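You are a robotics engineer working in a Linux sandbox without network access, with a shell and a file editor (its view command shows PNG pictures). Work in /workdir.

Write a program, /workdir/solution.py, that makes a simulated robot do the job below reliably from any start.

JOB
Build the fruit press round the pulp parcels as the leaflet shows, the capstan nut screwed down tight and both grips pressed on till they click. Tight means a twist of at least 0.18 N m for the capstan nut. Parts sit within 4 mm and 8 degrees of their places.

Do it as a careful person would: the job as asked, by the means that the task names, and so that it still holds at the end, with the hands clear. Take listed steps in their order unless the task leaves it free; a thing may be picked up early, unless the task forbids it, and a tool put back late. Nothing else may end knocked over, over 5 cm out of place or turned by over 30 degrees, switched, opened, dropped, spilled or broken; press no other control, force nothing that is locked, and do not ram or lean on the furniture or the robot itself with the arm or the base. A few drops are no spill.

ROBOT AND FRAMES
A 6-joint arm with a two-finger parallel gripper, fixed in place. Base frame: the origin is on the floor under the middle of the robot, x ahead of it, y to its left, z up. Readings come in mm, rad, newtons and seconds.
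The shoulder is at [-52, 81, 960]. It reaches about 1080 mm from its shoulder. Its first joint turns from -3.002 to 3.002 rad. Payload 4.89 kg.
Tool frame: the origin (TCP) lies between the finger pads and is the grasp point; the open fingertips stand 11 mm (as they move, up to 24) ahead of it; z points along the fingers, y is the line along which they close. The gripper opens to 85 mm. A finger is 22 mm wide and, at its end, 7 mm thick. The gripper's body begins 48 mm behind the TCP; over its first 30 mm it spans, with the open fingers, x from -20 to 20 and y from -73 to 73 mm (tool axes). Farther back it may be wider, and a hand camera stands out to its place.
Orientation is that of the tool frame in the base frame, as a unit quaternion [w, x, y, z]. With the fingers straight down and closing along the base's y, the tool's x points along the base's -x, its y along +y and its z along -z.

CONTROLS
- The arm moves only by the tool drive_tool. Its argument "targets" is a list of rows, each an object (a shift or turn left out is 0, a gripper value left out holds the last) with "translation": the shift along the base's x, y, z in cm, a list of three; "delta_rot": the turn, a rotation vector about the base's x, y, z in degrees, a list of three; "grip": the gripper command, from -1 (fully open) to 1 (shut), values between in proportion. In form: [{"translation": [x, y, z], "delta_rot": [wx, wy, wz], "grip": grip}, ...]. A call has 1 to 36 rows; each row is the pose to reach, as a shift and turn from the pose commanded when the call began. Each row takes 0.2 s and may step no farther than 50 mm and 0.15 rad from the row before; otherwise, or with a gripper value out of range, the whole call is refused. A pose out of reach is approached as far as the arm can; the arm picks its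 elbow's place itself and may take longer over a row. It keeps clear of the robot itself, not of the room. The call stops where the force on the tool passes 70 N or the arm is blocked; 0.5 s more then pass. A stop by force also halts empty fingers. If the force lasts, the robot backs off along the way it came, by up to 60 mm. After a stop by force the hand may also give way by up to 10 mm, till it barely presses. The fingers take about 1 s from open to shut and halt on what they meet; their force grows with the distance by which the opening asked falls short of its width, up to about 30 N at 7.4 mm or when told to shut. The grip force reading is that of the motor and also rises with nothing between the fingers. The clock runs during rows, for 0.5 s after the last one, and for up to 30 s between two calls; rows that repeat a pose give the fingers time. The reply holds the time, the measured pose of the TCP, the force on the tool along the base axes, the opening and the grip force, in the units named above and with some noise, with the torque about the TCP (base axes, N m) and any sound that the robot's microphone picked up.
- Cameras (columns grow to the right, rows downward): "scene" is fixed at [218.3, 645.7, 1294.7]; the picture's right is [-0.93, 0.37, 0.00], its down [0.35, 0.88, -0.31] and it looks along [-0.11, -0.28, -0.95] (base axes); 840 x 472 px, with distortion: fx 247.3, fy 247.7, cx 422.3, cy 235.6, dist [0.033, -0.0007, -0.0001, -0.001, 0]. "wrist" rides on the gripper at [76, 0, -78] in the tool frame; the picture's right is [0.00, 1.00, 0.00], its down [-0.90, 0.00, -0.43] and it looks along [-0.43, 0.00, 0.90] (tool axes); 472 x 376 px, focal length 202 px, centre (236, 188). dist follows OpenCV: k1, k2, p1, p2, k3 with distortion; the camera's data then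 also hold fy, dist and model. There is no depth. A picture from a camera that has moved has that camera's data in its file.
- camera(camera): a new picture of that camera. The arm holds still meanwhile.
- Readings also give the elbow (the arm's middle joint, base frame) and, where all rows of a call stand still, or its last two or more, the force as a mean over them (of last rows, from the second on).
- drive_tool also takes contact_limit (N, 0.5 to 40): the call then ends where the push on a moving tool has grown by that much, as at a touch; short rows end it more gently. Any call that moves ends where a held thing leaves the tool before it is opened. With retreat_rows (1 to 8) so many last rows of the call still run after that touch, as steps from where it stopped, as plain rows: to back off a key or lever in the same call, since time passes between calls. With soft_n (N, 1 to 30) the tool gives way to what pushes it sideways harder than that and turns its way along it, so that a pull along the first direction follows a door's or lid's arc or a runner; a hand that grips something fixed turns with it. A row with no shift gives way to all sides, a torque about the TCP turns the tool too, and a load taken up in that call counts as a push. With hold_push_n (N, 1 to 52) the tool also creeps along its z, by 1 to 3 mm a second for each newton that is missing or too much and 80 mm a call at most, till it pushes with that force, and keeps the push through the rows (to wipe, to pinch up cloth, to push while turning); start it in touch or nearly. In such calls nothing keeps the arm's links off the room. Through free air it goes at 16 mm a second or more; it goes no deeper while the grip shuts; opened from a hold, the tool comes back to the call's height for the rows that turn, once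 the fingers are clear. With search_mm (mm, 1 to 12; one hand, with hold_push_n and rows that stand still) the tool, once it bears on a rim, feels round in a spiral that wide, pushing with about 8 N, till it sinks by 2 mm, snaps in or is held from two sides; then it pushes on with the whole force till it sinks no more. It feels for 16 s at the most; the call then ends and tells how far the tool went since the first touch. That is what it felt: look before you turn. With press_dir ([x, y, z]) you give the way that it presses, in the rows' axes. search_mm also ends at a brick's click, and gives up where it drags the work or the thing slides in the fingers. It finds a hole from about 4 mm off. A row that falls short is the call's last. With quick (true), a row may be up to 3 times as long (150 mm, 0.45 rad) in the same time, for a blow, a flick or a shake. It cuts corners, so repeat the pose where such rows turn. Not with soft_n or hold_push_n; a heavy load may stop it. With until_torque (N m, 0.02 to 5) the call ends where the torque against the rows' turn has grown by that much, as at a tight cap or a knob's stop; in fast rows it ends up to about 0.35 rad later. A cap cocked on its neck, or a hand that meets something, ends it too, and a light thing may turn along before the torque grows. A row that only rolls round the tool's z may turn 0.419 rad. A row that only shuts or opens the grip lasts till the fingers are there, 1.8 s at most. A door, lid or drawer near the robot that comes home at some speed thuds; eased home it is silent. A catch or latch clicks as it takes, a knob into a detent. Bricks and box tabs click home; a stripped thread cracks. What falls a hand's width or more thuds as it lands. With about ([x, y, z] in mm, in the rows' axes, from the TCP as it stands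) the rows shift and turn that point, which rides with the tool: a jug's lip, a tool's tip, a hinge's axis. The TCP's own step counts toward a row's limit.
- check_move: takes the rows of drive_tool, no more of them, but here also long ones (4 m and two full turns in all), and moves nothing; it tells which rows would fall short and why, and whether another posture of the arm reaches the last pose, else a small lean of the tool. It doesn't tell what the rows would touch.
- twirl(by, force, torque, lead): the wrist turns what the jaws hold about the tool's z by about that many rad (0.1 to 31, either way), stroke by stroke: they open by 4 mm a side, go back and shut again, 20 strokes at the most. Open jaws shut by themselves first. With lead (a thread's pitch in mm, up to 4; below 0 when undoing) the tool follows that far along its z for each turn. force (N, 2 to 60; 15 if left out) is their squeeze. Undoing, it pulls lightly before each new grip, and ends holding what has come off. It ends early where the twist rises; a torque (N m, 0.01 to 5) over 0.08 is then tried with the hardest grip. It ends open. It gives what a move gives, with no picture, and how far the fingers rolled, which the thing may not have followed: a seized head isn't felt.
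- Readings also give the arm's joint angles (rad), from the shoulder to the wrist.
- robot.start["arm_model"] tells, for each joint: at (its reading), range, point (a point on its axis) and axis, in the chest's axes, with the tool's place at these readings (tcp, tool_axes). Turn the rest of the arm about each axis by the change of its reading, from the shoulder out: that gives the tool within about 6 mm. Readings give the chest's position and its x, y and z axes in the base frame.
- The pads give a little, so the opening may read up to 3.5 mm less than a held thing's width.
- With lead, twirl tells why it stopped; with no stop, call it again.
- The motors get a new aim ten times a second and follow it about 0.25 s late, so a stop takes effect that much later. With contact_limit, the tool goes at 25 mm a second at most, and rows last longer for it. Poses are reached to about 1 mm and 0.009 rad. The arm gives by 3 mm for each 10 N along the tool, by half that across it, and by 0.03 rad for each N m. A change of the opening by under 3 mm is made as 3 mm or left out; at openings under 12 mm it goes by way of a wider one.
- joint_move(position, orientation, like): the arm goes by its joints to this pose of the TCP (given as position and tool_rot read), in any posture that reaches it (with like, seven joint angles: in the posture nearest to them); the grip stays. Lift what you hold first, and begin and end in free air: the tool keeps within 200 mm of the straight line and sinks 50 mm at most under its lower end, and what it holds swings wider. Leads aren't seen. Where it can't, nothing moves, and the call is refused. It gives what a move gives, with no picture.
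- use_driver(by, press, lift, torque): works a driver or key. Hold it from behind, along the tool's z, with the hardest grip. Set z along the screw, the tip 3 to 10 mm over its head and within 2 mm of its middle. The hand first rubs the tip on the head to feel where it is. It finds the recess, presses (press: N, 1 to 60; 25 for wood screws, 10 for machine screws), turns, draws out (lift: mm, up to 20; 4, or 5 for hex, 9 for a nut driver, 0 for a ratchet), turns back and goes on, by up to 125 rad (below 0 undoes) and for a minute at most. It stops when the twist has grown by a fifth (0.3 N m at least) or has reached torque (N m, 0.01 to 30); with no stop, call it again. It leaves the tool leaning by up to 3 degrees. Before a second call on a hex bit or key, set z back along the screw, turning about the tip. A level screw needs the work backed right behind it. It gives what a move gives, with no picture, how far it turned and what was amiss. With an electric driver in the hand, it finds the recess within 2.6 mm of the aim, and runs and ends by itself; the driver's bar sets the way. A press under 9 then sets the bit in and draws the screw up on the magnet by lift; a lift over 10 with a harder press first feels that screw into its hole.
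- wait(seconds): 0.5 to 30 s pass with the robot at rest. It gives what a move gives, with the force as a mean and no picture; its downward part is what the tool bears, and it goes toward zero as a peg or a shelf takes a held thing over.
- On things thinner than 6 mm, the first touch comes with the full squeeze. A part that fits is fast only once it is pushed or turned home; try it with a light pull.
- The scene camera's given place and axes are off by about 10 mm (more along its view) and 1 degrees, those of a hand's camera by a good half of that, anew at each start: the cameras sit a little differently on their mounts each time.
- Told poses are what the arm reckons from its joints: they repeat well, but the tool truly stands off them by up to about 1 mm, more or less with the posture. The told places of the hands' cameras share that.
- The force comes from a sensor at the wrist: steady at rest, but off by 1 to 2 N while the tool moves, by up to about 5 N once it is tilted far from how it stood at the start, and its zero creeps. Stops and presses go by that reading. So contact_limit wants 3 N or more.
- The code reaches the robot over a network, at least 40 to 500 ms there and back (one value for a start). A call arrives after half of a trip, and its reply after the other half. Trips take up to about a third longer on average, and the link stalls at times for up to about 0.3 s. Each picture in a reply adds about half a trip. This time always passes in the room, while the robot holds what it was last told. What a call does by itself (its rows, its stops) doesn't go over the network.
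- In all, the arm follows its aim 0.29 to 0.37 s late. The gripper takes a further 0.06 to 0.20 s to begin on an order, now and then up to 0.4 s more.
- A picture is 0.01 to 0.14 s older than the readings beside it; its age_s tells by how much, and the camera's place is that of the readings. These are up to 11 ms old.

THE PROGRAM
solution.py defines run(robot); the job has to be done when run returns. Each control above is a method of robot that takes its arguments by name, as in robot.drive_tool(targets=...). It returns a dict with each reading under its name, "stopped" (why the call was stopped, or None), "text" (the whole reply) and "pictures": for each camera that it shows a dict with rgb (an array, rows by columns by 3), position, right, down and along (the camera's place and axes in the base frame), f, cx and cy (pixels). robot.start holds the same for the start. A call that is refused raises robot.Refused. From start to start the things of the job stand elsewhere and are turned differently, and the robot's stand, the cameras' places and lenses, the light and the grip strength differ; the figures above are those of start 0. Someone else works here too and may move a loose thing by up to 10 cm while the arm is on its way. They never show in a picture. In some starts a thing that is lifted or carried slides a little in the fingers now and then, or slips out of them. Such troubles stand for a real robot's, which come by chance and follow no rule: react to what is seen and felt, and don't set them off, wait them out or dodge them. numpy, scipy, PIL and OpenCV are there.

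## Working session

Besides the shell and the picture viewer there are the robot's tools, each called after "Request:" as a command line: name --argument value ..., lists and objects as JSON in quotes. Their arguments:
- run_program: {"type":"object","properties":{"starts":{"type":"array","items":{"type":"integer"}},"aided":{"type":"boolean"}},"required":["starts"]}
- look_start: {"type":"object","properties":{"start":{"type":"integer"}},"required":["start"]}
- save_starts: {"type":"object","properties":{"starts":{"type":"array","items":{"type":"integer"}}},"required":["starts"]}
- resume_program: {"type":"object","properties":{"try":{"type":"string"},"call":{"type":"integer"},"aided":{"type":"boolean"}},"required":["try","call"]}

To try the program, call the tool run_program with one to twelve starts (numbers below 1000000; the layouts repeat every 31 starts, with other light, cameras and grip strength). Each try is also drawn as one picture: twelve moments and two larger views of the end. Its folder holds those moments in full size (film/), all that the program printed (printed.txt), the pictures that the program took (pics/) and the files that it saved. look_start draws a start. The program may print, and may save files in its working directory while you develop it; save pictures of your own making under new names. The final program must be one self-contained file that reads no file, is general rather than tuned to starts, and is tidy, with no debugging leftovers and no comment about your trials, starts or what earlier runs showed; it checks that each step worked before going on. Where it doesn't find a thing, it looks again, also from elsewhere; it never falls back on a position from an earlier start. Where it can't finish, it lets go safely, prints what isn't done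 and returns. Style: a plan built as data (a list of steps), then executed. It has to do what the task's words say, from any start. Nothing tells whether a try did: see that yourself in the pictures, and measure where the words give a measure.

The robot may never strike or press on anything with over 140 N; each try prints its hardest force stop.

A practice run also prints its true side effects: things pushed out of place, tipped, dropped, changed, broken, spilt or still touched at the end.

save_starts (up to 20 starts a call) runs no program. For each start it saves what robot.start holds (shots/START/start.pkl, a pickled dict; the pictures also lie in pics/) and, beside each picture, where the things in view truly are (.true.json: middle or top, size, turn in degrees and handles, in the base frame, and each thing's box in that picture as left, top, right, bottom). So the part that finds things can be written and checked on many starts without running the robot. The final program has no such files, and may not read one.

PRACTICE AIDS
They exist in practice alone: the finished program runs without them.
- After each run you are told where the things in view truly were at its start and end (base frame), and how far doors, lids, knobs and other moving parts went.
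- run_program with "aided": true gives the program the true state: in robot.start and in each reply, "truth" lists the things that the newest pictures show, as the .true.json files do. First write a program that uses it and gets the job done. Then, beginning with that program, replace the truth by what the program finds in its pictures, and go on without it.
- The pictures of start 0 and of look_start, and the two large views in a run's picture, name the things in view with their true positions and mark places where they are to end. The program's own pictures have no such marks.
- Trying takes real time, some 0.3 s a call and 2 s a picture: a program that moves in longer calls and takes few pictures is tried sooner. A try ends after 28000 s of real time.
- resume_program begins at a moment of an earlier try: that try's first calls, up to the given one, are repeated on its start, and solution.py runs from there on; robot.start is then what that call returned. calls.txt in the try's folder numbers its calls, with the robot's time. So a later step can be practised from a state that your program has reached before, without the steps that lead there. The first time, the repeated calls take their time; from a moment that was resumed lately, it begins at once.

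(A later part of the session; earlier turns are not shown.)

```bash
cd /workdir; ls; wc -l src/*.py; cat build.sh
```

```text
__pycache__
build.sh
d16
d9
lg
pics
runs
shots
solution.py
src
src_bak1
src_bak2
src_bak3
src_bak4
src_bak5
src_bak6
start0
v
   244 src/a_geom.py
   147 src/b_parts.py
    67 src/base.py
   102 src/c_fit.py
   384 src/d_find.py
   202 src/e_arm.py
   385 src/f_plan.py
   329 src/g_scene.py
   436 src/h_job.py
    21 src/x1.py
    20 src/x10.py
    24 src/x2.py
    16 src/x3.py
     8 src/x4.py
    25 src/x5.py
    19 src/x6.py
    35 src/x7.py
    18 src/x8.py
    44 src/x9.py
     2 src/xd.py
   108 src/z_debug.py
  2636 total
#!/bin/bash
# ./build.sh final | ./build.sh [STOP] [state.pkl] | EXTRA=src/x.py ./build.sh
cd /workdir; cat src/[a-h]_*.py > solution.py
if [ "$1" != final ]; then
  cat $EXTRA /dev/null src/z_debug.py >> solution.py
  echo "STOP = ${1:-None}" >> solution.py
  if [ -n "$2" ]; then python3 -c "
import pickle,sys;b=open('$2','rb').read();print('RESUME = pickle.loads(%r)'%b);print('resume at call',pickle.loads(b)['call'],file=sys.stderr)" >> solution.py; else echo "RESUME = None" >> solution.py; fi
fi
python3 -m py_compile solution.py
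```

```bash
cd /workdir; cat src/g_scene.py
```

```text
# ---------------------------------------------------------------- what the robot knows of the table

LOOSE_KINDS = ["disc", "rack", "plate", "nut"] + 2 * ["parcel", "half", "board", "block", "grip"]
TABLE_GUESS = 740.0
# The middle of the pads in the tool frame, and the same with z along the camera's line of sight.
PADS = shift(z=14.0)
SIGHT = PADS @ turn(y=-40 * DEG)


def both_sides(pose):
    return [pose, turn(z=np.pi) @ pose]


# The kind of part that carries a part, its places in that frame, the stations on its way down as (outward, upward)
# offsets, and the height over its place under which it counts as having gone in.
Seat = namedtuple("Seat", "carrier places stations entered")
SEATS = {
    "disc": Seat("pan", [shift(z=FLOOR)], [(0, 163), (0, 0)], 8.0),
    "parcel": Seat("pan", both_sides(shift(0, 35.3, FLOOR + 3.5)), [(5, 66), (2, 7), (0, 0)], 6.0),
    "half": Seat("pan", both_sides(shift(0, 40, FLOOR)), [(3, 93), (1.5, 14), (0.6, 0)], 2.5),
    "staple": Seat("half", both_sides(shift(EYE_X, 0, FLOOR + EYE_TOP - PRONG) @ turn(z=np.pi / 2)), [(0, 36), (0, 0)], 9.0),
    "board": Seat("half", both_sides(shift(0, 29.5, 117.6)), [(9, 32), (0, 29), (0, 0)], 4.0),
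    "block": Seat("board", both_sides(shift(24, 0, 147.4) @ turn(z=np.pi / 2)), [(1, 30), (0, 0)], 3.5),
    "plate": Seat("pan", [shift(z=171.7)], [(0, 48), (0, 0)], 6.0),
    "nut": Seat("pan", [shift(z=189.9)], [(0, 30), (0, 0)], 15.5),
    "grip": Seat("nut", both_sides(shift(PIN_X, 0, ARM_TOP)), [(0, 22), (0, 0)], 5.0),
}


class Scene:
    """The press, the loose parts and the obstacles, kept up to date from the wrist camera."""

    def __init__(self, arm):
        self.arm, self.finder = arm, Finder(TABLE_GUESS, np.zeros(2))
        self.press, self.loose, self.obstacles, self.lost = [], [], [], []
        self.held, self.hold = None, None
        self.area = self.footprint = None
        self.press_astray, self.searches = False, 0

    @property
    def axis(self):
        """The pan's pose, which is the frame of the whole press."""
        return self.press[0].pose

    def things(self, without=None):
        return [thing for thing in self.press + self.loose + self.obstacles if thing not in (without, self.held)]

    def room(self, without=None):
        return Room(self.finder.table, self.area, self.footprint, self.things(without))

    def bulk(self, opening):
        if self.held is None:
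            return hand_bulk(round(opening))
        return Bulk(hand_solids(opening) + [apply(self.hold, self.held.shape.corners)])

    def go(self, goal, opening=None, high=False):
        """Travels clear of everything to the goal."""
        bulk = self.bulk(max(self.arm.opening, opening or 0))
        way = self.room().route(self.arm.aim, goal, bulk, self.held is not None and not high)
        if opening is not None and opening > self.arm.opening + 3:
            self.arm.move(way.pop(0))
        self.arm.move(*way, opening=opening, step=45.0 if self.held is None else 32.0)

    def overlook(self, point, aside=0.0, near=250.0, steep=68):
        """Takes a picture of the point from above."""
        room, bulk = self.room(), self.bulk(85.0)
        for distance, elevation, yaw in itertools.product((near, near + 70, near + 150), (steep, 55, 45), (0, 30, -30, 70, -70)):
            pose = self.arm.aimed_at(point, bearing(point) + aside + yaw * DEG, elevation * DEG, distance)
            if Posture(pose).possible and room.gaps(pose, bulk).min() > 15 and room.arm_is_clear(pose):
                self.go(pose, None if self.held else 85.0)
                return self.arm.look()
        return self.overlook(point + (SHOULDER - point) * (0.06, 0.06, 0), aside, near, steep)

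    # The press

    def over_press(self, point):
        return norm(point[:2] - self.axis[:2, 3]) < 100 and point[2] > self.axis[2, 3] + FLOOR - 5

    def on_press(self, kind):
        return [thing for thing in self.press if thing.kind == kind]

    def add_to_press(self, thing, place):
        thing.place = place
        self.loose.remove(thing)
        self.press.append(thing)

    def frame(self, carrier):
        """The frame for the places on the parts of this kind, which follows them where they sit a little off."""
        return mean_pose([thing.pose @ inverse(thing.place) for thing in self.on_press(carrier)])

    def free_places(self, kind):
        carrier, places, _, _ = SEATS[kind]
        places = [self.frame(carrier) @ place for place in places if self.on_press(carrier)]
        return [place for place in places if all(gap(thing.pose, place) > 15 for thing in self.on_press(kind))]

    def spot_pan(self):
        """Looks round until the pan shows; gives its rough pose."""
        ahead = bearing(self.arm.tool[:3, 3])
        for aside in np.array([0, -35, 35, -70, 70]) * DEG:
            self.arm.move(hand_pose(polar(ahead + aside, 520, 1150), ahead + aside, 10 * DEG), opening=85.0)
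            view = self.arm.look()
            self.finder = Finder(TABLE_GUESS, table_tint(view))
            for spot in self.finder.likely_spots([view], "pan", polar(ahead + aside, 700, 0), 600, 2):
                if abs(wrap(bearing(spot) - ahead - aside)) < 40 * DEG:
                    self.arm.move(within_reach(self.arm.aimed_at(spot, bearing(spot), 72 * DEG, 370)))
                    view = self.arm.look()
                    self.finder = Finder(TABLE_GUESS, table_tint(view))
                    for pan in self.finder.find([view], "pan", spot, 150, 1):
                        return pan.pose
        raise Trouble("the pan was not found")

    def measure_pan(self, rough):
        """Looks at the pan from all round, which also tells how the camera sits; gives the pictures."""
        centre, views = rough[:3, 3] + 86 * UP, []
        for yaw, elevation, distance in ((0, 45, 290), (-80, 62, 260), (-160, 75, 260), (0, 88, 260), (140, 72, 260), (70, 58, 260)):
            self.arm.move(within_reach(self.arm.aimed_at(centre, bearing(centre) + yaw * DEG, elevation * DEG, distance)))
            views.append(self.arm.look())

        def calibrate(kind, pose, error, reaches):
            def scene(x):
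                return [(view, view.told @ error @ twist(x[:6]), SHAPES[kind], nudged(pose, *x[6:]), ()) for view in views]
            x, agreement, _ = fit_edges(scene, (6, 6, 6, 0.01, 0.01, 0.01, 10, 10, 4, 0.05), reaches)
            return nudged(pose, *x[6:]), error @ twist(x[:6]), agreement

        pose, error, _ = calibrate("bowl", rough, np.eye(4), (18, 15, 12, 10, 8, 6, 4, 3, 2))
        self.finder = Finder(pose[2, 3], np.median([table_tint(view) for view in views], 0))
        spout = apply(pose, [prism(arc(radius, -90, 267, 120), 57) for radius in (106, 112, 118)])
        redness = self.finder.at_points(views, "pan", spout).mean(0)
        pose = pose @ turn(z=3 * DEG * sum(np.roll(redness, k) for k in range(-2, 3)).argmax())
        pose, self.arm.mount_error, agreement = calibrate("pan", pose, error, (6, 4, 3, 2, 1.5, 1.5))
        if agreement < 0.5:
            raise Setback("the pan could not be measured")
        self.finder.table, self.press = pose[2, 3], [Thing("pan", pose)]
        return views

    def refit_press(self, view, spread=(1.5, 1.5, 0.4, 0.015), reaches=(4, 2.5, 1.5)):
        """Corrects the poses of the press and of each part on it from a picture; tells whether it may still be there."""
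        load = [(self.held.shape, view.tool @ self.hold)] if self.held else []

        def poses(x):
            change, own = nudged(self.axis, *x[:4]) @ inverse(self.axis), np.r_[0, 0, 0, x[4:]].reshape(-1, 3)
            return [nudged(change @ thing.pose, dx, dy, 0, yaw) for thing, (dx, dy, yaw) in zip(self.press, own)]

        def scene(x):
            placed = [(thing.shape, pose) for thing, pose in zip(self.press, poses(x))]
            return [(view, view.camera, *entry, [other for other in placed if other is not entry] + load) for entry in placed]

        x, agreement, count = fit_edges(scene, spread + (0.5, 0.5, 0.015) * (len(self.press) - 1), reaches)
        if agreement > 0.3:
            for thing, pose in zip(self.press, poses(x)):
                thing.pose = pose
        return agreement > 0.22 or count < 100

    def follow_press(self):
        """Finds the press again after it has been moved."""
        for aside in np.array([0, 60, -60]) * DEG:
            view = self.overlook(self.axis[:3, 3] + FLOOR * UP, aside, 370)
            if self.refit_press(view):
                self.press_astray = False
                return
            for pan in self.finder.find([view], "pan", self.axis[:3, 3], 150, 1):
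                turned = wrap(4 * (heading(pan.pose) - heading(self.axis))) / 4
                change = nudged(self.axis, *(pan.pose - self.axis)[:2, 3], 0, turned) @ inverse(self.axis)
                for thing in self.press:
                    thing.pose = change @ thing.pose
                self.refit_press(view, (6, 6, 0.4, 0.1), (10, 7, 4, 2.5, 1.5))
        raise Setback("the press was not found again")

    def refit_on_press(self, view, thing, starts=None, spread=(2.0, 2.0, 1.5, 0.04)):
        """Measures a part on the press; tells how well it fits the picture."""
        others = screens(self.things(thing))
        pose, agreement, _ = max((refine([view], thing.kind, start, spread, (6, 4, 2.5, 1.5), others)
                                  for start in starts or [thing.pose]), key=lambda fit: fit[1])
        if agreement > 0.35:
            thing.pose = pose
        return agreement

    def refit_nut(self, view, nut):
        """Finds how the nut is turned and how high it stands on the spindle."""
        starts = [self.axis @ shift(z=nut.pose[2, 3] - self.axis[2, 3]) @ turn(z=yaw * DEG) for yaw in range(0, 180, 9)]
        return self.refit_on_press(view, nut, starts, (0.7, 0.7, 3.0, 0.15)) > 0.35

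    # The loose parts

    def survey_views(self, rings):
        ahead, views = bearing(self.axis[:3, 3]), []
        for radius, tilt, angles in rings:
            for angle in ahead + np.array(angles) * DEG:
                pose = within_reach(hand_pose(polar(angle, radius, self.finder.table + 295), angle, tilt * DEG))
                self.go(pose, 85.0)
                views.append(self.arm.look())
        return views

    def take_stock(self, pan_views):
        """Finds the leaflet and all loose parts."""
        self.area = faces_of(arc(1200))
        views = self.survey_views(((640, -8, (38, 19, 0, -19, -38)), (860, -2, (-38, -19, 0, 19, 38))))
        self.finder.find_top(views, self.axis[:3, 3])
        leaflet = self.finder.find_leaflet(views + pan_views, self.axis)
        self.obstacles = [leaflet] if leaflet else []
        found = self.pick_out(views, LOOSE_KINDS)
        if sum(thing.score > 0.8 for thing in found) < len(LOOSE_KINDS):
            views += self.survey_views(((750, 0, (48, 28, 9, -9, -28, -45)), (540, -14, (-35, 0, 35))))
            found = self.pick_out(views, LOOSE_KINDS)
        self.loose = [thing for thing in found if thing.kind != "rack"]
        for rack in [thing for thing in found if thing.kind == "rack"]:
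            self.obstacles.append(Thing("holder", rack.pose))
            self.loose += [Thing("staple", rack.pose @ seat) for seat in RACK_SEATS]
        outlines = [apply(thing.pose, thing.shape.corners) for thing in found] + [apply(self.axis, ring(85, 0))]
        self.footprint = faces_of(np.vstack(outlines)[:, :2])
        self.area = faces_of(np.array([thing.middle for thing in found + self.press] + [SHOULDER])[:, :2])

    def pick_out(self, views, wanted, centre=None, span=700, without=None):
        centre = self.axis[:3, 3] if centre is None else centre
        candidates = [thing for kind in sorted(set(wanted)) for thing in self.finder.find(views, kind, centre, span)]
        return choose(candidates, wanted, self.things(without))

    def recheck(self, view, thing):
        """Fits a loose part to a new picture; tells whether it may still be there."""
        others = screens(other for other in self.things(thing) if gap(other.pose, thing.pose) < 260)
        standing = thing.lean < 0.02
        spread = (5, 5, 0.5, 0.1) if standing else (2, 2, 0.5, 0.06, 0.03, 0.03)
        starts = [thing.pose] + [thing.pose @ change for change in LOOKALIKES.get(thing.kind, ()) if standing]
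        pose, agreement, count = max((refine([view], thing.kind, start, spread, (8, 5, 3, 2, 1.5), others) for start in starts),
                                     key=lambda fit: fit[1])
        seen = agreement > (0.35 if self.finder.contrast(view, thing.kind, pose) > 0.6 else 0.45)
        if seen:
            thing.pose = pose
        return seen or (agreement > 0.3 and not standing) or count < 20

    def watch_neighbours(self, view, thing):
        """Follows up the parts round this one that are plainly no longer where they were."""
        for other in self.loose:
            if other is not thing and other.kind != "staple" and gap(other.pose, thing.pose) < 230:
                if self.finder.best_views([view], other.kind, other.middle) and self.finder.contrast(view, other.kind, other.pose) < 0.2:
                    for seen in self.pick_out([view], [other.kind], other.middle, 130, other):
                        other.pose = seen.pose if seen.score > 0.85 else other.pose

    def mislay(self, thing):
        """Notes that the part has to be found anew."""
        for things in (self.press, self.loose):
            if thing in things:
                things.remove(thing)
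                self.lost.append(thing)

    def parts(self, kind):
        """The loose parts of a kind that may be taken next; any that are missing are looked for first."""
        if self.press_astray:
            self.follow_press()
        while self.lost:
            self.seek(self.lost[0].kind, [self.lost[0].middle])
            self.lost.pop(0)
        if not any(thing.kind == kind for thing in self.loose):
            self.seek(kind, [])
        things = [thing for thing in self.loose if thing.kind == kind]
        return [thing for thing in things if self.over_press(thing.middle)] or things

    def look_for(self, kind, point):
        """The likeliest such part round the point, from three pictures and, if they leave a doubt, three closer ones."""
        off_axis, turned = norm(point[:2] - self.axis[:2, 3]), (0, 25, -25)[self.searches % 3]
        point, self.searches = np.array([*point[:2], self.finder.table + (100 if off_axis < 100 else 20)]), self.searches + 1
        views = [self.overlook(point, (aside + turned) * DEG, 290, steep) for aside, steep in ((0, 68), (75, 55), (-75, 55))]
        if off_axis < 200:
            self.refit_press(views[0])
        thing = self.finder.find_fallen(views, kind, point, 240, self.things(), self.free_places(kind) if off_axis < 100 else ())
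        if thing.score > 0.3 and (thing.score < 0.9 or norm(thing.middle[:2] - point[:2]) > 110):
            views = [self.overlook(thing.middle, aside * DEG, 230, steep) for aside, steep in ((0, 80), (110, 58), (-110, 58))]
            closer = self.finder.find_fallen(views, kind, thing.middle, 70, self.things(), [thing.pose])
            thing = closer if closer.score > thing.score - 0.1 else thing
        return thing, views[0]

    def hiding_places(self, kind):
        """Places all over the table that show the part's colour, then the places that the pan hides."""
        views = self.survey_views(((640, -8, (38, 13, -13, -38)), (860, -2, (-38, -13, 13, 38))))
        for view in views:
            self.finder.blank_out(view, kind, self.things())
        if kind == "disc":
            yield from (pose[:3, 3] for pose in self.finder.upturned_discs(views, self.axis[:3, 3], 700)[:2])
        spots = self.finder.likely_spots(views, kind, self.axis[:3, 3], 700, 12, (6, 20, 45))
        yield from spots[depth_outside([self.footprint], spots[:, :2]) < 150][:4]
        yield from apply(self.axis, prism(np.vstack([(0, 0), arc(120, 0, 270, 4)]), 0))

    def seek(self, kind, points):
        """Looks for a part round these points, then all over the table, whichever way it lies."""
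        finds = []
        for point in itertools.chain(points, self.hiding_places(kind)):
            finds.append(self.look_for(kind, point))
            thing, view = max(finds, key=lambda find: find[0].score)
            if thing.score > max(0.6, 0.84 - 0.04 * len(finds)):
                self.loose.append(thing)
                self.watch_neighbours(view, thing)
                return
        raise Trouble(f"a {kind} was not found")

    # The part in the hand

    def refit_held(self, view):
        """Measures how the part sits in the fingers; tells whether it is there."""
        swivel = 0.08 if self.held.shape.radius < 35 else 0.03

        def fit(hold, reaches, depth=3.0, pitch=0.1):
            def moved(x):
                return SIGHT @ twist(x) @ inverse(SIGHT) @ hold
            x, agreement, _ = fit_edges(lambda x: [(view, view.camera, self.held.shape, view.tool @ moved(x), ())],
                                        (3, 0.6, depth, swivel, pitch, swivel), reaches)
            return agreement, moved(x), x

        def in_pads(hold):
            """How much deeper the part would reach into a pad than the pad gives."""
            across = between_pads(apply(hold, self.held.shape.skin), view.opening, 7)
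            return (np.abs(across) - view.opening / 2 - 2).max(initial=0)

        agreement, hold, x = fit(self.hold, (7, 5, 3, 2, 1.5))
        if agreement < 0.55:
            down = -view.tool[2, :3]
            changes = [shift(*drop * down) @ turn(y=pitch * DEG) for drop in (0, 7) for pitch in (0, 9, -9, 20, -20, 33, -33)]
            changes += [turn(*yaw * DEG * down) for yaw in SWIVELS]
            changes += [turn(*slant * DEG * unit(np.cross(LEFT, down))) for slant in SLANTS]
            changes += [turn(y=pitch * DEG) for pitch in (47, -47, 62, -62, 78, -78)]
            fits = [fit(PADS @ change @ inverse(PADS) @ self.hold, (14, 10, 7, 5, 3, 2, 1.5)) for change in changes]
            agreement, hold, _ = max([(agreement, hold, x)] + fits, key=lambda entry: entry[0] - 0.1 * in_pads(entry[1]))
        elif (np.abs(x[[0, 2, 4]]) < (1.5, 2.5, 0.05)).all():
            # It has not slid, so the grasp tells its distance and pitch better than the picture does.
            _, hold, _ = fit(self.hold, (4, 3, 2, 1.5), 0.35, 0.008)
        if agreement > 0.4:
            self.hold = hold
        return agreement > 0.4
```

```bash
cd /workdir; cat src/d_find.py
```

```text
# ---------------------------------------------------------------- finding parts in pictures

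class Thing:
    """Something on the table or on the press, with the pose it is believed to have and the place it was fitted to."""

    def __init__(self, kind, pose, score=1.0):
        self.kind, self.pose, self.score = kind, pose, score
        self.shape, self.place = SHAPES[kind], np.eye(4)

    @property
    def middle(self):
        return apply(self.pose, self.shape.middle)

    @property
    def top(self):
        return apply(self.pose, self.shape.hull)[:, 2].max()

    @property
    def bottom(self):
        return apply(self.pose, self.shape.hull)[:, 2].min()

    @property
    def lean(self):
        """How far the part is tipped from the way it is laid out."""
        return np.arccos(min(1.0, self.pose[2, :3] @ lying(self.kind)[2, :3]))


def screens(things):
    return [(thing.shape, thing.pose) for thing in things]


def nudged(pose, dx, dy, dz, yaw, roll=0.0, pitch=0.0):
    moved = turn(roll, pitch, yaw) @ pose
    moved[:3, 3] = pose[:3, 3] + (dx, dy, dz)
    return moved


def silhouette(view, solids, pose, corner=(0, 0), size=None):
    mask = np.zeros(view.rgb.shape[:2] if size is None else (size, size), np.float32)
    for solid in solids:
        outline = np.clip(view.project(apply(pose, solid)) - corner, -4000, 4000)
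        cv2.fillConvexPoly(mask, cv2.convexHull((outline * 8).astype(np.int32)), 1.0, cv2.LINE_8, 3)
    return mask


def fringe(mask, width):
    return cv2.dilate(mask, cv2.getStructuringElement(cv2.MORPH_ELLIPSE, (2 * width + 1,) * 2)) - mask


def table_tint(view):
    """The commonest nearly grey tint in the picture, as log red/green and log green/blue."""
    logs = np.log(view.rgb[:230].reshape(-1, 3) + 4.0)
    tints = -np.diff(logs[(logs[:, 1] > 4.3) & (logs.max(1) < 5.5)])
    counts, bins, _ = np.histogram2d(*tints.T, bins=50, range=[(-0.25, 0.25)] * 2)
    peak = np.unravel_index(cv2.GaussianBlur(counts, None, 1.5).argmax(), counts.shape)
    return bins[list(peak)] + 0.005


def resemblance(colour, models):
    return np.max([1 / (1 + ((((colour - mean) / spread) ** 2).sum(-1) / 6) ** 3) for mean, spread in models], 0)


def same_colour(one, other):
    return one in COLOURS and other in COLOURS and resemblance(np.array(COLOURS[one])[:, 0], COLOURS[other]).max() > 0.3


class Finder:
    """Finds parts that rest on the table, by colour, outline and edges."""

    def __init__(self, table, tint):
        self.table, self.tint, self.top = table, tint, faces_of(arc(2000))

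    def likeness(self, view, kind):
        """How much each pixel looks like the part, from 0 to 1, and NaN where the hand is in the way."""
        if kind not in view.maps:
            logs = np.log(view.rgb.astype(np.float32) + 4)
            tint = -np.diff(logs) - self.tint.astype(np.float32)
            free = cv2.dilate(silhouette(view, hand_solids(view.opening)[:11], view.tool), np.ones((5, 5))) == 0
            grey = free & (np.abs(tint).max(-1) < 0.06) & (logs[..., 1] > 4.2)
            light = logs[..., 0] - (np.median(logs[..., 0][grey]) if grey.any() else 5.1)
            if kind == "table":
                like = (np.abs(tint).max(-1) < 0.11) & (light > -1.0)
            elif kind == "edge":
                slope = norm(cv2.morphologyEx(cv2.GaussianBlur(view.tones, None, 0.8), cv2.MORPH_GRADIENT, np.ones((3, 3))))
                like = cv2.GaussianBlur(cv2.dilate(np.clip(slope / 10 - 0.5, 0, 1), np.ones((3, 3))), None, 1.5)
            elif kind == "bore":
                dark = cv2.morphologyEx(light, cv2.MORPH_BLACKHAT, np.ones((21, 21)))
                plain = (np.abs(tint).max(-1) < 0.2) & (light > -0.55) & (dark < 0.15)
                like = np.clip(4 * dark - 0.6, 0, 1) * (cv2.blur(plain.astype(np.float32), (31, 31)) > 0.6)
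            elif kind == "disc":
                dots = cv2.morphologyEx(light, cv2.MORPH_BLACKHAT, np.ones((7, 7)))
                plain = (np.abs(cv2.blur(tint, (5, 5)) - (0.04, 0.01)).max(-1) < 0.09) & (cv2.blur(light, (7, 7)) > -0.6)
                like = np.clip(cv2.blur(cv2.dilate(dots, np.ones((7, 7))) * plain, (5, 5)) * 4 - 0.25, 0, 1)
            else:
                view.maps["colour"] = np.dstack([tint, light])
                like = resemblance(view.maps["colour"], COLOURS[kind])
            view.maps[kind] = np.where(free, like, np.nan).astype(np.float32)
        return view.maps[kind]

    def at_points(self, views, kind, points):
        """The likeness at a grid of points in the room, averaged over the pictures that show them."""
        values = np.array([cv2.remap(self.likeness(view, kind), view.project(points).astype(np.float32), None,
                                     cv2.INTER_NEAREST, borderValue=np.nan) for view in views])
        return np.nansum(values, 0) / (np.isfinite(values).sum(0) + 0.3)

    def grid(self, centre, span, height, cell=3.0):
        steps = np.arange(-span, span, cell)
        x, y = np.meshgrid(centre[0] + steps, centre[1] + steps)
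        return np.dstack([x, y, np.full_like(x, self.table + height)])

    def resting(self, kind, point, yaw):
        return shift(point[0], point[1], self.table) @ turn(z=yaw) @ lying(kind)

    def find_top(self, views, centre):
        """Outlines the table top, so that the floor is not taken for a part."""
        points = self.grid(centre, 900, 0, 6.0)
        bare = cv2.morphologyEx((self.at_points(views, "table", points) > 0.6).astype(np.uint8), cv2.MORPH_OPEN, np.ones((5, 5)))
        _, labels, stats, _ = cv2.connectedComponentsWithStats(bare)
        if len(stats) > 1:
            outline = points[labels == 1 + stats[1:, cv2.CC_STAT_AREA].argmax(), :2].astype(np.float32)
            self.top = faces_of(cv2.approxPolyDP(cv2.convexHull(outline), 6, True)[:, 0])

    def likely_spots(self, views, kind, centre, span, count, heights=None):
        """The places where a patch of the part's colour and size stands out."""
        extent = np.ptp(apply(lying(kind), SHAPES[kind].corners), axis=0)
        size = 0.11 * np.sqrt(extent[0] * extent[1])
        points, patch = 0.0, -np.inf
        for height in heights or [{"pan": FLOOR, "disc": 3}.get(kind, 0.6 * extent[2])]:
            level = self.grid(centre, span, height)
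            over_top = depth_outside([self.top], level[..., :2].reshape(-1, 2)).reshape(level.shape[:2]) < 0
            like = (self.at_points(views, kind, level) * over_top).astype(np.float32)
            blob = cv2.GaussianBlur(like, None, size) - cv2.GaussianBlur(like, None, 2.2 * size)
            points, patch = np.where((blob > patch)[..., None], level, points), np.maximum(blob, patch)
        peaks = (patch >= cv2.dilate(patch, np.ones((int(3 * size),) * 2))) & (patch > 0.05)
        peaks &= norm(points[..., :2] - SHOULDER[:2]) < FARTHEST
        return points[peaks][np.argsort(-patch[peaks])][:count]

    def shown(self, view, kind, point):
        """The share of the point's surroundings that the picture shows."""
        around = np.asarray(point) + prism(arc(0.7 * SHAPES[kind].radius, count=13), 0)[None]
        return np.isfinite(cv2.remap(self.likeness(view, kind), view.project(around).astype(np.float32), None,
                                     cv2.INTER_NEAREST, borderValue=np.nan)).mean()

    def best_views(self, views, kind, point, least=0.6):
        """The pictures that show the surroundings of the point, the clearest first."""
        ranked = []
        for view in views:
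            ray = view.camera[:3, 3] - point
            shown = self.shown(view, kind, point)
            if shown > least:
                ranked.append((shown ** 3 * ray[2] / (ray @ ray), view))
        return [view for _, view in sorted(ranked, key=lambda entry: -entry[0])]

    def sweep(self, view, kind, point, height=0.0):
        """Slides and turns the part's outline over the picture near the point; gives the best distinct poses."""
        shape = SHAPES[kind]
        scale = view.focal / norm(view.camera[:3, 3] - point)
        centre = view.project(point).round()
        half, play = int(1.5 * shape.radius * scale) + 8, int((8 + 0.4 * min(shape.radius, 100)) * scale) + 2
        patch = cv2.warpAffine(self.likeness(view, kind), np.c_[np.eye(2), half + play - centre], (2 * (half + play) + 1,) * 2,
                               flags=cv2.INTER_NEAREST, borderValue=np.nan)
        patch = np.nan_to_num(patch, nan=0.3)
        repeats = 1 if kind in LYING else SYMMETRY.get(kind, 1)
        tries = []
        for yaw in np.arange(0, 2 * np.pi / repeats, 10 * DEG if repeats < ROUND else 7):
            pose = raised(self.resting(kind, point, yaw), height)
            mask = silhouette(view, coloured(kind), pose, centre - half, 2 * half + 1)
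            rim = fringe(mask, max(2, int(7 * scale)))
            match = cv2.matchTemplate(patch, mask / (mask.sum() + 1) - rim / (rim.sum() + 1), cv2.TM_CCORR)
            _, score, _, spot = cv2.minMaxLoc(match)
            moved = view.on_level([centre, centre + spot - play], point[2])
            tries.append((score, shift(*moved[1] - moved[0]) @ pose))
        scores = np.array([score for score, _ in tries])
        peaks = np.flatnonzero((scores >= np.roll(scores, 1)) & (scores >= np.roll(scores, -1))
                               & (scores > max(0.25, scores.max() - 0.12)))
        return [tries[i][1] for i in sorted(peaks, key=lambda i: -scores[i])[:3]]

    def contrast(self, view, kind, pose):
        """How much more the inside of the part's outline looks like it than the fringe outside does."""
        if kind == "disc" and (view.camera - pose)[:3, 3] @ pose[:3, 2] < 0:
            kind = "bore"
        like, mask = self.likeness(view, kind), silhouette(view, coloured(kind), pose)
        inner, outer = view.maps.get(("dimmed", kind), like)[mask > 0], like[fringe(mask, 4) > 0]
        return np.subtract(*(np.nansum(some) / (np.isfinite(some).sum() + 1) for some in (inner, outer)))

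    def rated(self, views, kind, pose):
        """The part that fits the pictures near this pose, scored by its edges and its colour."""
        fitted, agreement, _ = refine(views, kind, pose, (8, 8, 0.7, 0.15), (6, 4, 3, 2, 1.5))
        if agreement < 0.6 and SHAPES[kind].radius > 50:
            fitted, agreement, _ = max((fitted, agreement, 0), refine(views, kind, pose, (14, 14, 0.7, 0.2), (15, 12, 9, 6, 3, 1.5)),
                                       key=lambda fit: fit[1])
        contrast = np.mean([self.contrast(view, kind, fitted) for view in views])
        return Thing(kind, fitted, agreement + 0.5 * contrast if agreement > 0.3 and contrast > 0.2 else 0.0)

    def best_fit(self, views, kind, poses):
        """The best scoring part near one of these poses or near a pose that looks like it."""
        best = max((self.rated(views, kind, pose) for pose in poses), key=lambda thing: thing.score)
        for _ in range(3 if best.score else 0):
            rivals = [self.rated(views, kind, best.pose @ change) for change in LOOKALIKES.get(kind, ())]
            rival = max([best] + rivals, key=lambda thing: thing.score)
            if rival is best:
                break
            best = rival
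        return best

    def find(self, views, kind, centre, span, count=9):
        """Everything within the span of the centre that may be such a part, the likeliest first."""
        found = []
        for spot in self.likely_spots(views, kind, centre, span, count):
            chosen = self.best_views(views, kind, spot)[:3]
            poses = self.sweep(chosen[0], kind, spot) if chosen else []
            if poses:
                found.append(self.best_fit(chosen, kind, poses))
        return sorted((thing for thing in found if thing.score > 0.55), key=lambda thing: -thing.score)

    def blank_out(self, view, kind, things):
        """Leaves the known things that have the part's colour out of the picture, and allows for the pan's shade."""
        like, shade = self.likeness(view, kind), silhouette(view, [ring(140, 0)], things[0].pose) > 0
        blank = np.zeros(like.shape, np.uint8)
        for thing in things:
            mask = (silhouette(view, thing.shape.solids, thing.pose) > 0) & np.isfinite(like)
            shade &= ~mask
            if thing.kind == "pan" or thing.bottom > self.table + FLOOR - 5:
                blank[mask] = same_colour(thing.kind, kind)
            elif mask.any():
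                blank[mask] |= thing.kind == "leaflet" or like[mask].mean() > 0.2
        if kind in COLOURS:
            shaded = [(np.multiply(mean, (1.45, 1.25, 1)) - (0, 0, 0.35), spread) for mean, spread in COLOURS[kind]]
            like[shade] = np.maximum(like[shade], resemblance(view.maps["colour"][shade], shaded))
        view.maps["dimmed", kind] = like / (1 + blank)
        like[cv2.dilate(blank, np.ones((5, 5))) > 0] = np.nan

    def match_outlines(self, view, kind, point, attitudes):
        """Slides the part's outline in each attitude over the picture; gives the scores and the rays to the best places."""
        shape, solids, half, play = SHAPES[kind], coloured(kind), 30, 14
        zoom = 22 * norm(view.camera[:3, 3] - point) / (view.focal * shape.radius)
        centre = view.project(point)
        like = cv2.GaussianBlur(np.nan_to_num(self.likeness(view, kind), nan=0.3), None, 0.4 / zoom)
        patch = cv2.warpAffine(like, np.c_[zoom * np.eye(2), half + play - zoom * centre], (2 * (half + play) + 1,) * 2, borderValue=0.3)
        corners = (np.vstack(solids) - shape.middle) @ attitudes[:, :3, :3].transpose(0, 2, 1) + point
        outlines = (8 * np.clip(half + zoom * (view.project(corners) - centre), -500, 500)).astype(np.int32)
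        splits, scores, pixels = np.cumsum([len(solid) for solid in solids])[:-1], [], []
        for outline in outlines:
            mask = np.zeros((2 * half + 1,) * 2, np.float32)
            for piece in np.split(outline, splits):
                cv2.fillConvexPoly(mask, cv2.convexHull(piece), 1.0, cv2.LINE_8, 3)
            rim = fringe(mask, 3)
            _, score, _, spot = cv2.minMaxLoc(cv2.matchTemplate(patch, mask / (mask.sum() + 1) - rim / (rim.sum() + 1), cv2.TM_CCORR))
            scores.append(score)
            pixels.append(centre + (np.array(spot) - play) / zoom)
        return np.array(scores), unit(view.on_level(pixels, 0.0) - view.camera[:3, 3])

    def tumbled_poses(self, views, kind, point):
        """Poses near the point, any side up, in which the part's outline matches the pictures; the best first."""
        shape, rests = SHAPES[kind], rests_of(kind)
        ups = np.vstack([rests, directions(60)])
        if SYMMETRY.get(kind) == ROUND:
            ups = ups[np.unique(np.round(np.arccos(ups[:, 2]) / (10 * DEG)), return_index=True)[1]]
        attitudes = np.array([turn(z=yaw * DEG) @ levelling(up) for up in ups for yaw in range(0, 360, 15)])
        scores, rays = map(np.array, zip(*(self.match_outlines(view, kind, point, attitudes) for view in views)))
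        eyes = np.array([view.camera[:3, 3] for view in views])[:, None, :, None]
        across = np.eye(3) - rays[..., None] * rays[..., None, :]
        middles = np.linalg.solve(across.sum(0) + 1e-3 * np.eye(3), (across @ eyes).sum(0) + 1e-3 * point[:, None])
        scores = scores.mean(0) - 0.5 * norm((across @ (middles - eyes))[..., 0]).mean(0) / shape.radius
        poses = []
        for index in np.argsort(-scores)[:150]:
            pose = tidiest(kind, shift(*middles[index, :, 0]) @ attitudes[index] @ shift(*-shape.middle))
            pose = raised(pose, max(0, self.table - apply(pose, shape.hull)[:, 2].min()))
            same = alike(kind, pose)
            if scores[index] > 0.15 and not any(near(one, other, np.inf, 20 * DEG) for one in same for other in poses[:12]):
                poses.append(pose)
        return poses[:12]

    def upturned_discs(self, views, centre, span):
        """Poses of the disc, its plain side up, that put its bore on a dark spot and its rim on edges; the best first."""
        attitudes = np.array([inverse(levelling(axis)) for axis in directions(700) if axis[2] < -0.2])
        ranked = []
        for spot in self.likely_spots(views, "bore", centre, span, 25, range(28, 110, 8)):
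            rims = spot + ring(58.5, 0) @ attitudes[:, :3, :3].transpose(0, 2, 1)
            scores = self.at_points(self.best_views(views, "bore", spot, 0.5)[:3] or views, "edge", rims).mean(1)
            ranked.append((scores.max(), shift(*spot) @ attitudes[scores.argmax()]))
        return [pose for score, pose in sorted(ranked, key=lambda entry: -entry[0])[:4] if score > 0.4]

    def rated_freely(self, views, kind, pose, known, spread=(6, 6, 6, 0.2, 0.2, 0.2), reaches=(8, 6, 4, 3, 2, 1.5)):
        """The part that fits the pictures near this pose, free to tip, scored by its edges and its colour."""
        shape = SHAPES[kind]
        middle = apply(pose, shape.middle)
        nearby = [other for other in known if norm(other.middle - middle) < other.shape.radius + shape.radius + 50]

        def scene(x):
            return [(view, view.camera, shape, about(middle, twist(x)) @ pose, screens(nearby)) for view in views]
        x, agreement, _ = fit_edges(scene, spread, reaches)
        pose = about(middle, twist(x)) @ pose
        contrast = np.average([self.contrast(view, kind, pose) for view in views],
                              weights=[1 + len(view.visible(shape, pose, screens(nearby))) for view in views])
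        thing = Thing(kind, pose)
        buried = sum((depth_outside(other.shape.faces, apply(inverse(other.pose) @ pose, shape.core[:300])) < 0).mean()
                     for other in nearby)
        sunk = max(0, self.table - 2 - thing.bottom) + 50 * max(0, buried - 0.2)
        at_rest = thing.bottom < self.table + 6 and (rests_of(kind) @ pose[2, :3]).max() > np.cos(15 * DEG)
        steady = at_rest or any(touch(thing, other) for other in nearby)
        thing.score = agreement + 0.5 * contrast - 0.03 * sunk - (0 if steady else 0.25) if contrast > 0.15 else 0.0
        return thing

    def find_fallen(self, views, kind, centre, span, known, places=()):
        """The likeliest such part round the centre or near the places, whichever way it lies and whatever it lies on."""
        for view in views:
            self.blank_out(view, kind, known)
        found = [Thing(kind, np.eye(4), 0.0)]
        for place in places:
            middle, height = apply(place, SHAPES[kind].middle), place[2, 3] + 4 - self.table
            swept = [pose for view in views for pose in self.sweep(view, kind, middle, height)]
            found += [self.rated_freely(views, kind, pose, known) for pose in [place, raised(place, 8)] + swept]
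        found += [self.rated_freely(self.best_views(views, kind, thing.middle, 0.2)[:3], kind, thing.pose, known)
                  for thing in self.find(views, kind, centre, span, 3) if kind != "staple"]
        if kind == "disc":
            found += [self.rated_freely(views, kind, pose, known) for pose in self.upturned_discs(views, centre, span)]
        for spot in self.likely_spots(views, kind, centre, span, 4, (6, 20, 40, 65, 95, 125, 150, 175, 200)):
            chosen = self.best_views(views, kind, spot, 0.2)[:3]
            if len(chosen) > 1 and max(thing.score for thing in found) < 0.95:
                found += [self.rated_freely(chosen, kind, pose, known) for pose in self.tumbled_poses(chosen, kind, spot)]
        best = max(found, key=lambda thing: thing.score)
        for _ in range(3 if best.score else 0):
            rivals = [self.rated_freely(views, kind, best.pose @ change, known) for change in [np.eye(4), *LOOKALIKES.get(kind, ())]]
            best = max([best] + rivals, key=lambda thing: thing.score)
        best.pose = tidiest(kind, best.pose)
        if best.score and best.lean < 12 * DEG:
            level = about(best.middle, levelling(best.pose[:3, :3] @ lying(kind)[2, :3])) @ best.pose
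            level = self.rated_freely(views, kind, level, known, (3, 3, 3, 1e-6, 1e-6, 0.1), (4, 3, 2, 1.5))
            best = level if level.score > best.score - 0.08 else best
        if best.bottom < self.table + 2.5:
            best.pose = raised(best.pose, self.table - best.bottom)
        return best

    def find_leaflet(self, views, pan):
        """The leaflet's stand behind the pan, told by its three rows of four drawings."""
        out = bearing(pan[:3, 3])
        centre = pan[:3, 3] + 250 * np.array([np.cos(out), np.sin(out), 0])
        rows = [(back, cv2.GaussianBlur(self.at_points(views, "leaflet", self.grid(centre, 600, height, 6.0)), None, 1.5))
                for back, height in ((22, 41), (64, 119), (105, 195))]
        best = (0.2, None)
        for yaw in out + np.arange(-60, 61, 3) * DEG:
            total = np.zeros((100, 100))
            for back, like in rows:
                for side in range(-4, 5):
                    x, y = 50 + np.round(turn(z=yaw)[:2, :2] @ (back, 52.5 * side) / 6).astype(int)
                    total += like[y:y + 100, x:x + 100] * (1 / 12 if side % 2 else -1 / 15)
            if total.max() > best[0]:
                y, x = np.unravel_index(total.argmax(), total.shape)
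                best = (total.max(), self.resting("leaflet", centre + (6 * x - 300, 6 * y - 300, 0), yaw))
        return None if best[1] is None else Thing("leaflet", best[1], best[0])


def refine(views, kind, pose, spread, reaches, others=()):
    """Shifts a part and turns it (with four spreads, about the upright only) until its edges fit the pictures."""
    def scene(x):
        return [(view, view.camera, SHAPES[kind], nudged(pose, *x), others) for view in views]
    x, agreement, count = fit_edges(scene, spread, reaches)
    return nudged(pose, *x), agreement, count


def touch(one, other):
    """Whether two things are so close that one may be resting on the other."""
    return other.shape.skin_tree.query(apply(inverse(other.pose) @ one.pose, one.shape.skin[::2]))[0].min() < 7


def overlap(one, other):
    """Whether two things would take up the same room."""
    if norm(one.middle - other.middle) > one.shape.radius + other.shape.radius:
        return False
    return any((depth_outside(a.shape.faces, apply(inverse(a.pose) @ b.pose, b.shape.skin[::3])) < -1.5).mean() > 0.03
               for a, b in ((one, other), (other, one))) or norm(one.middle - other.middle) < 12


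def choose(candidates, wanted, known):
    """Picks the best candidates, as many of each kind as are wanted, that leave room for each other."""
    chosen = []
    for thing in sorted(candidates, key=lambda thing: -thing.score):
        if (sum(other.kind == thing.kind for other in chosen) < wanted.count(thing.kind)
                and not any(overlap(thing, other) for other in known + chosen)):
            chosen.append(thing)
    return chosen
```

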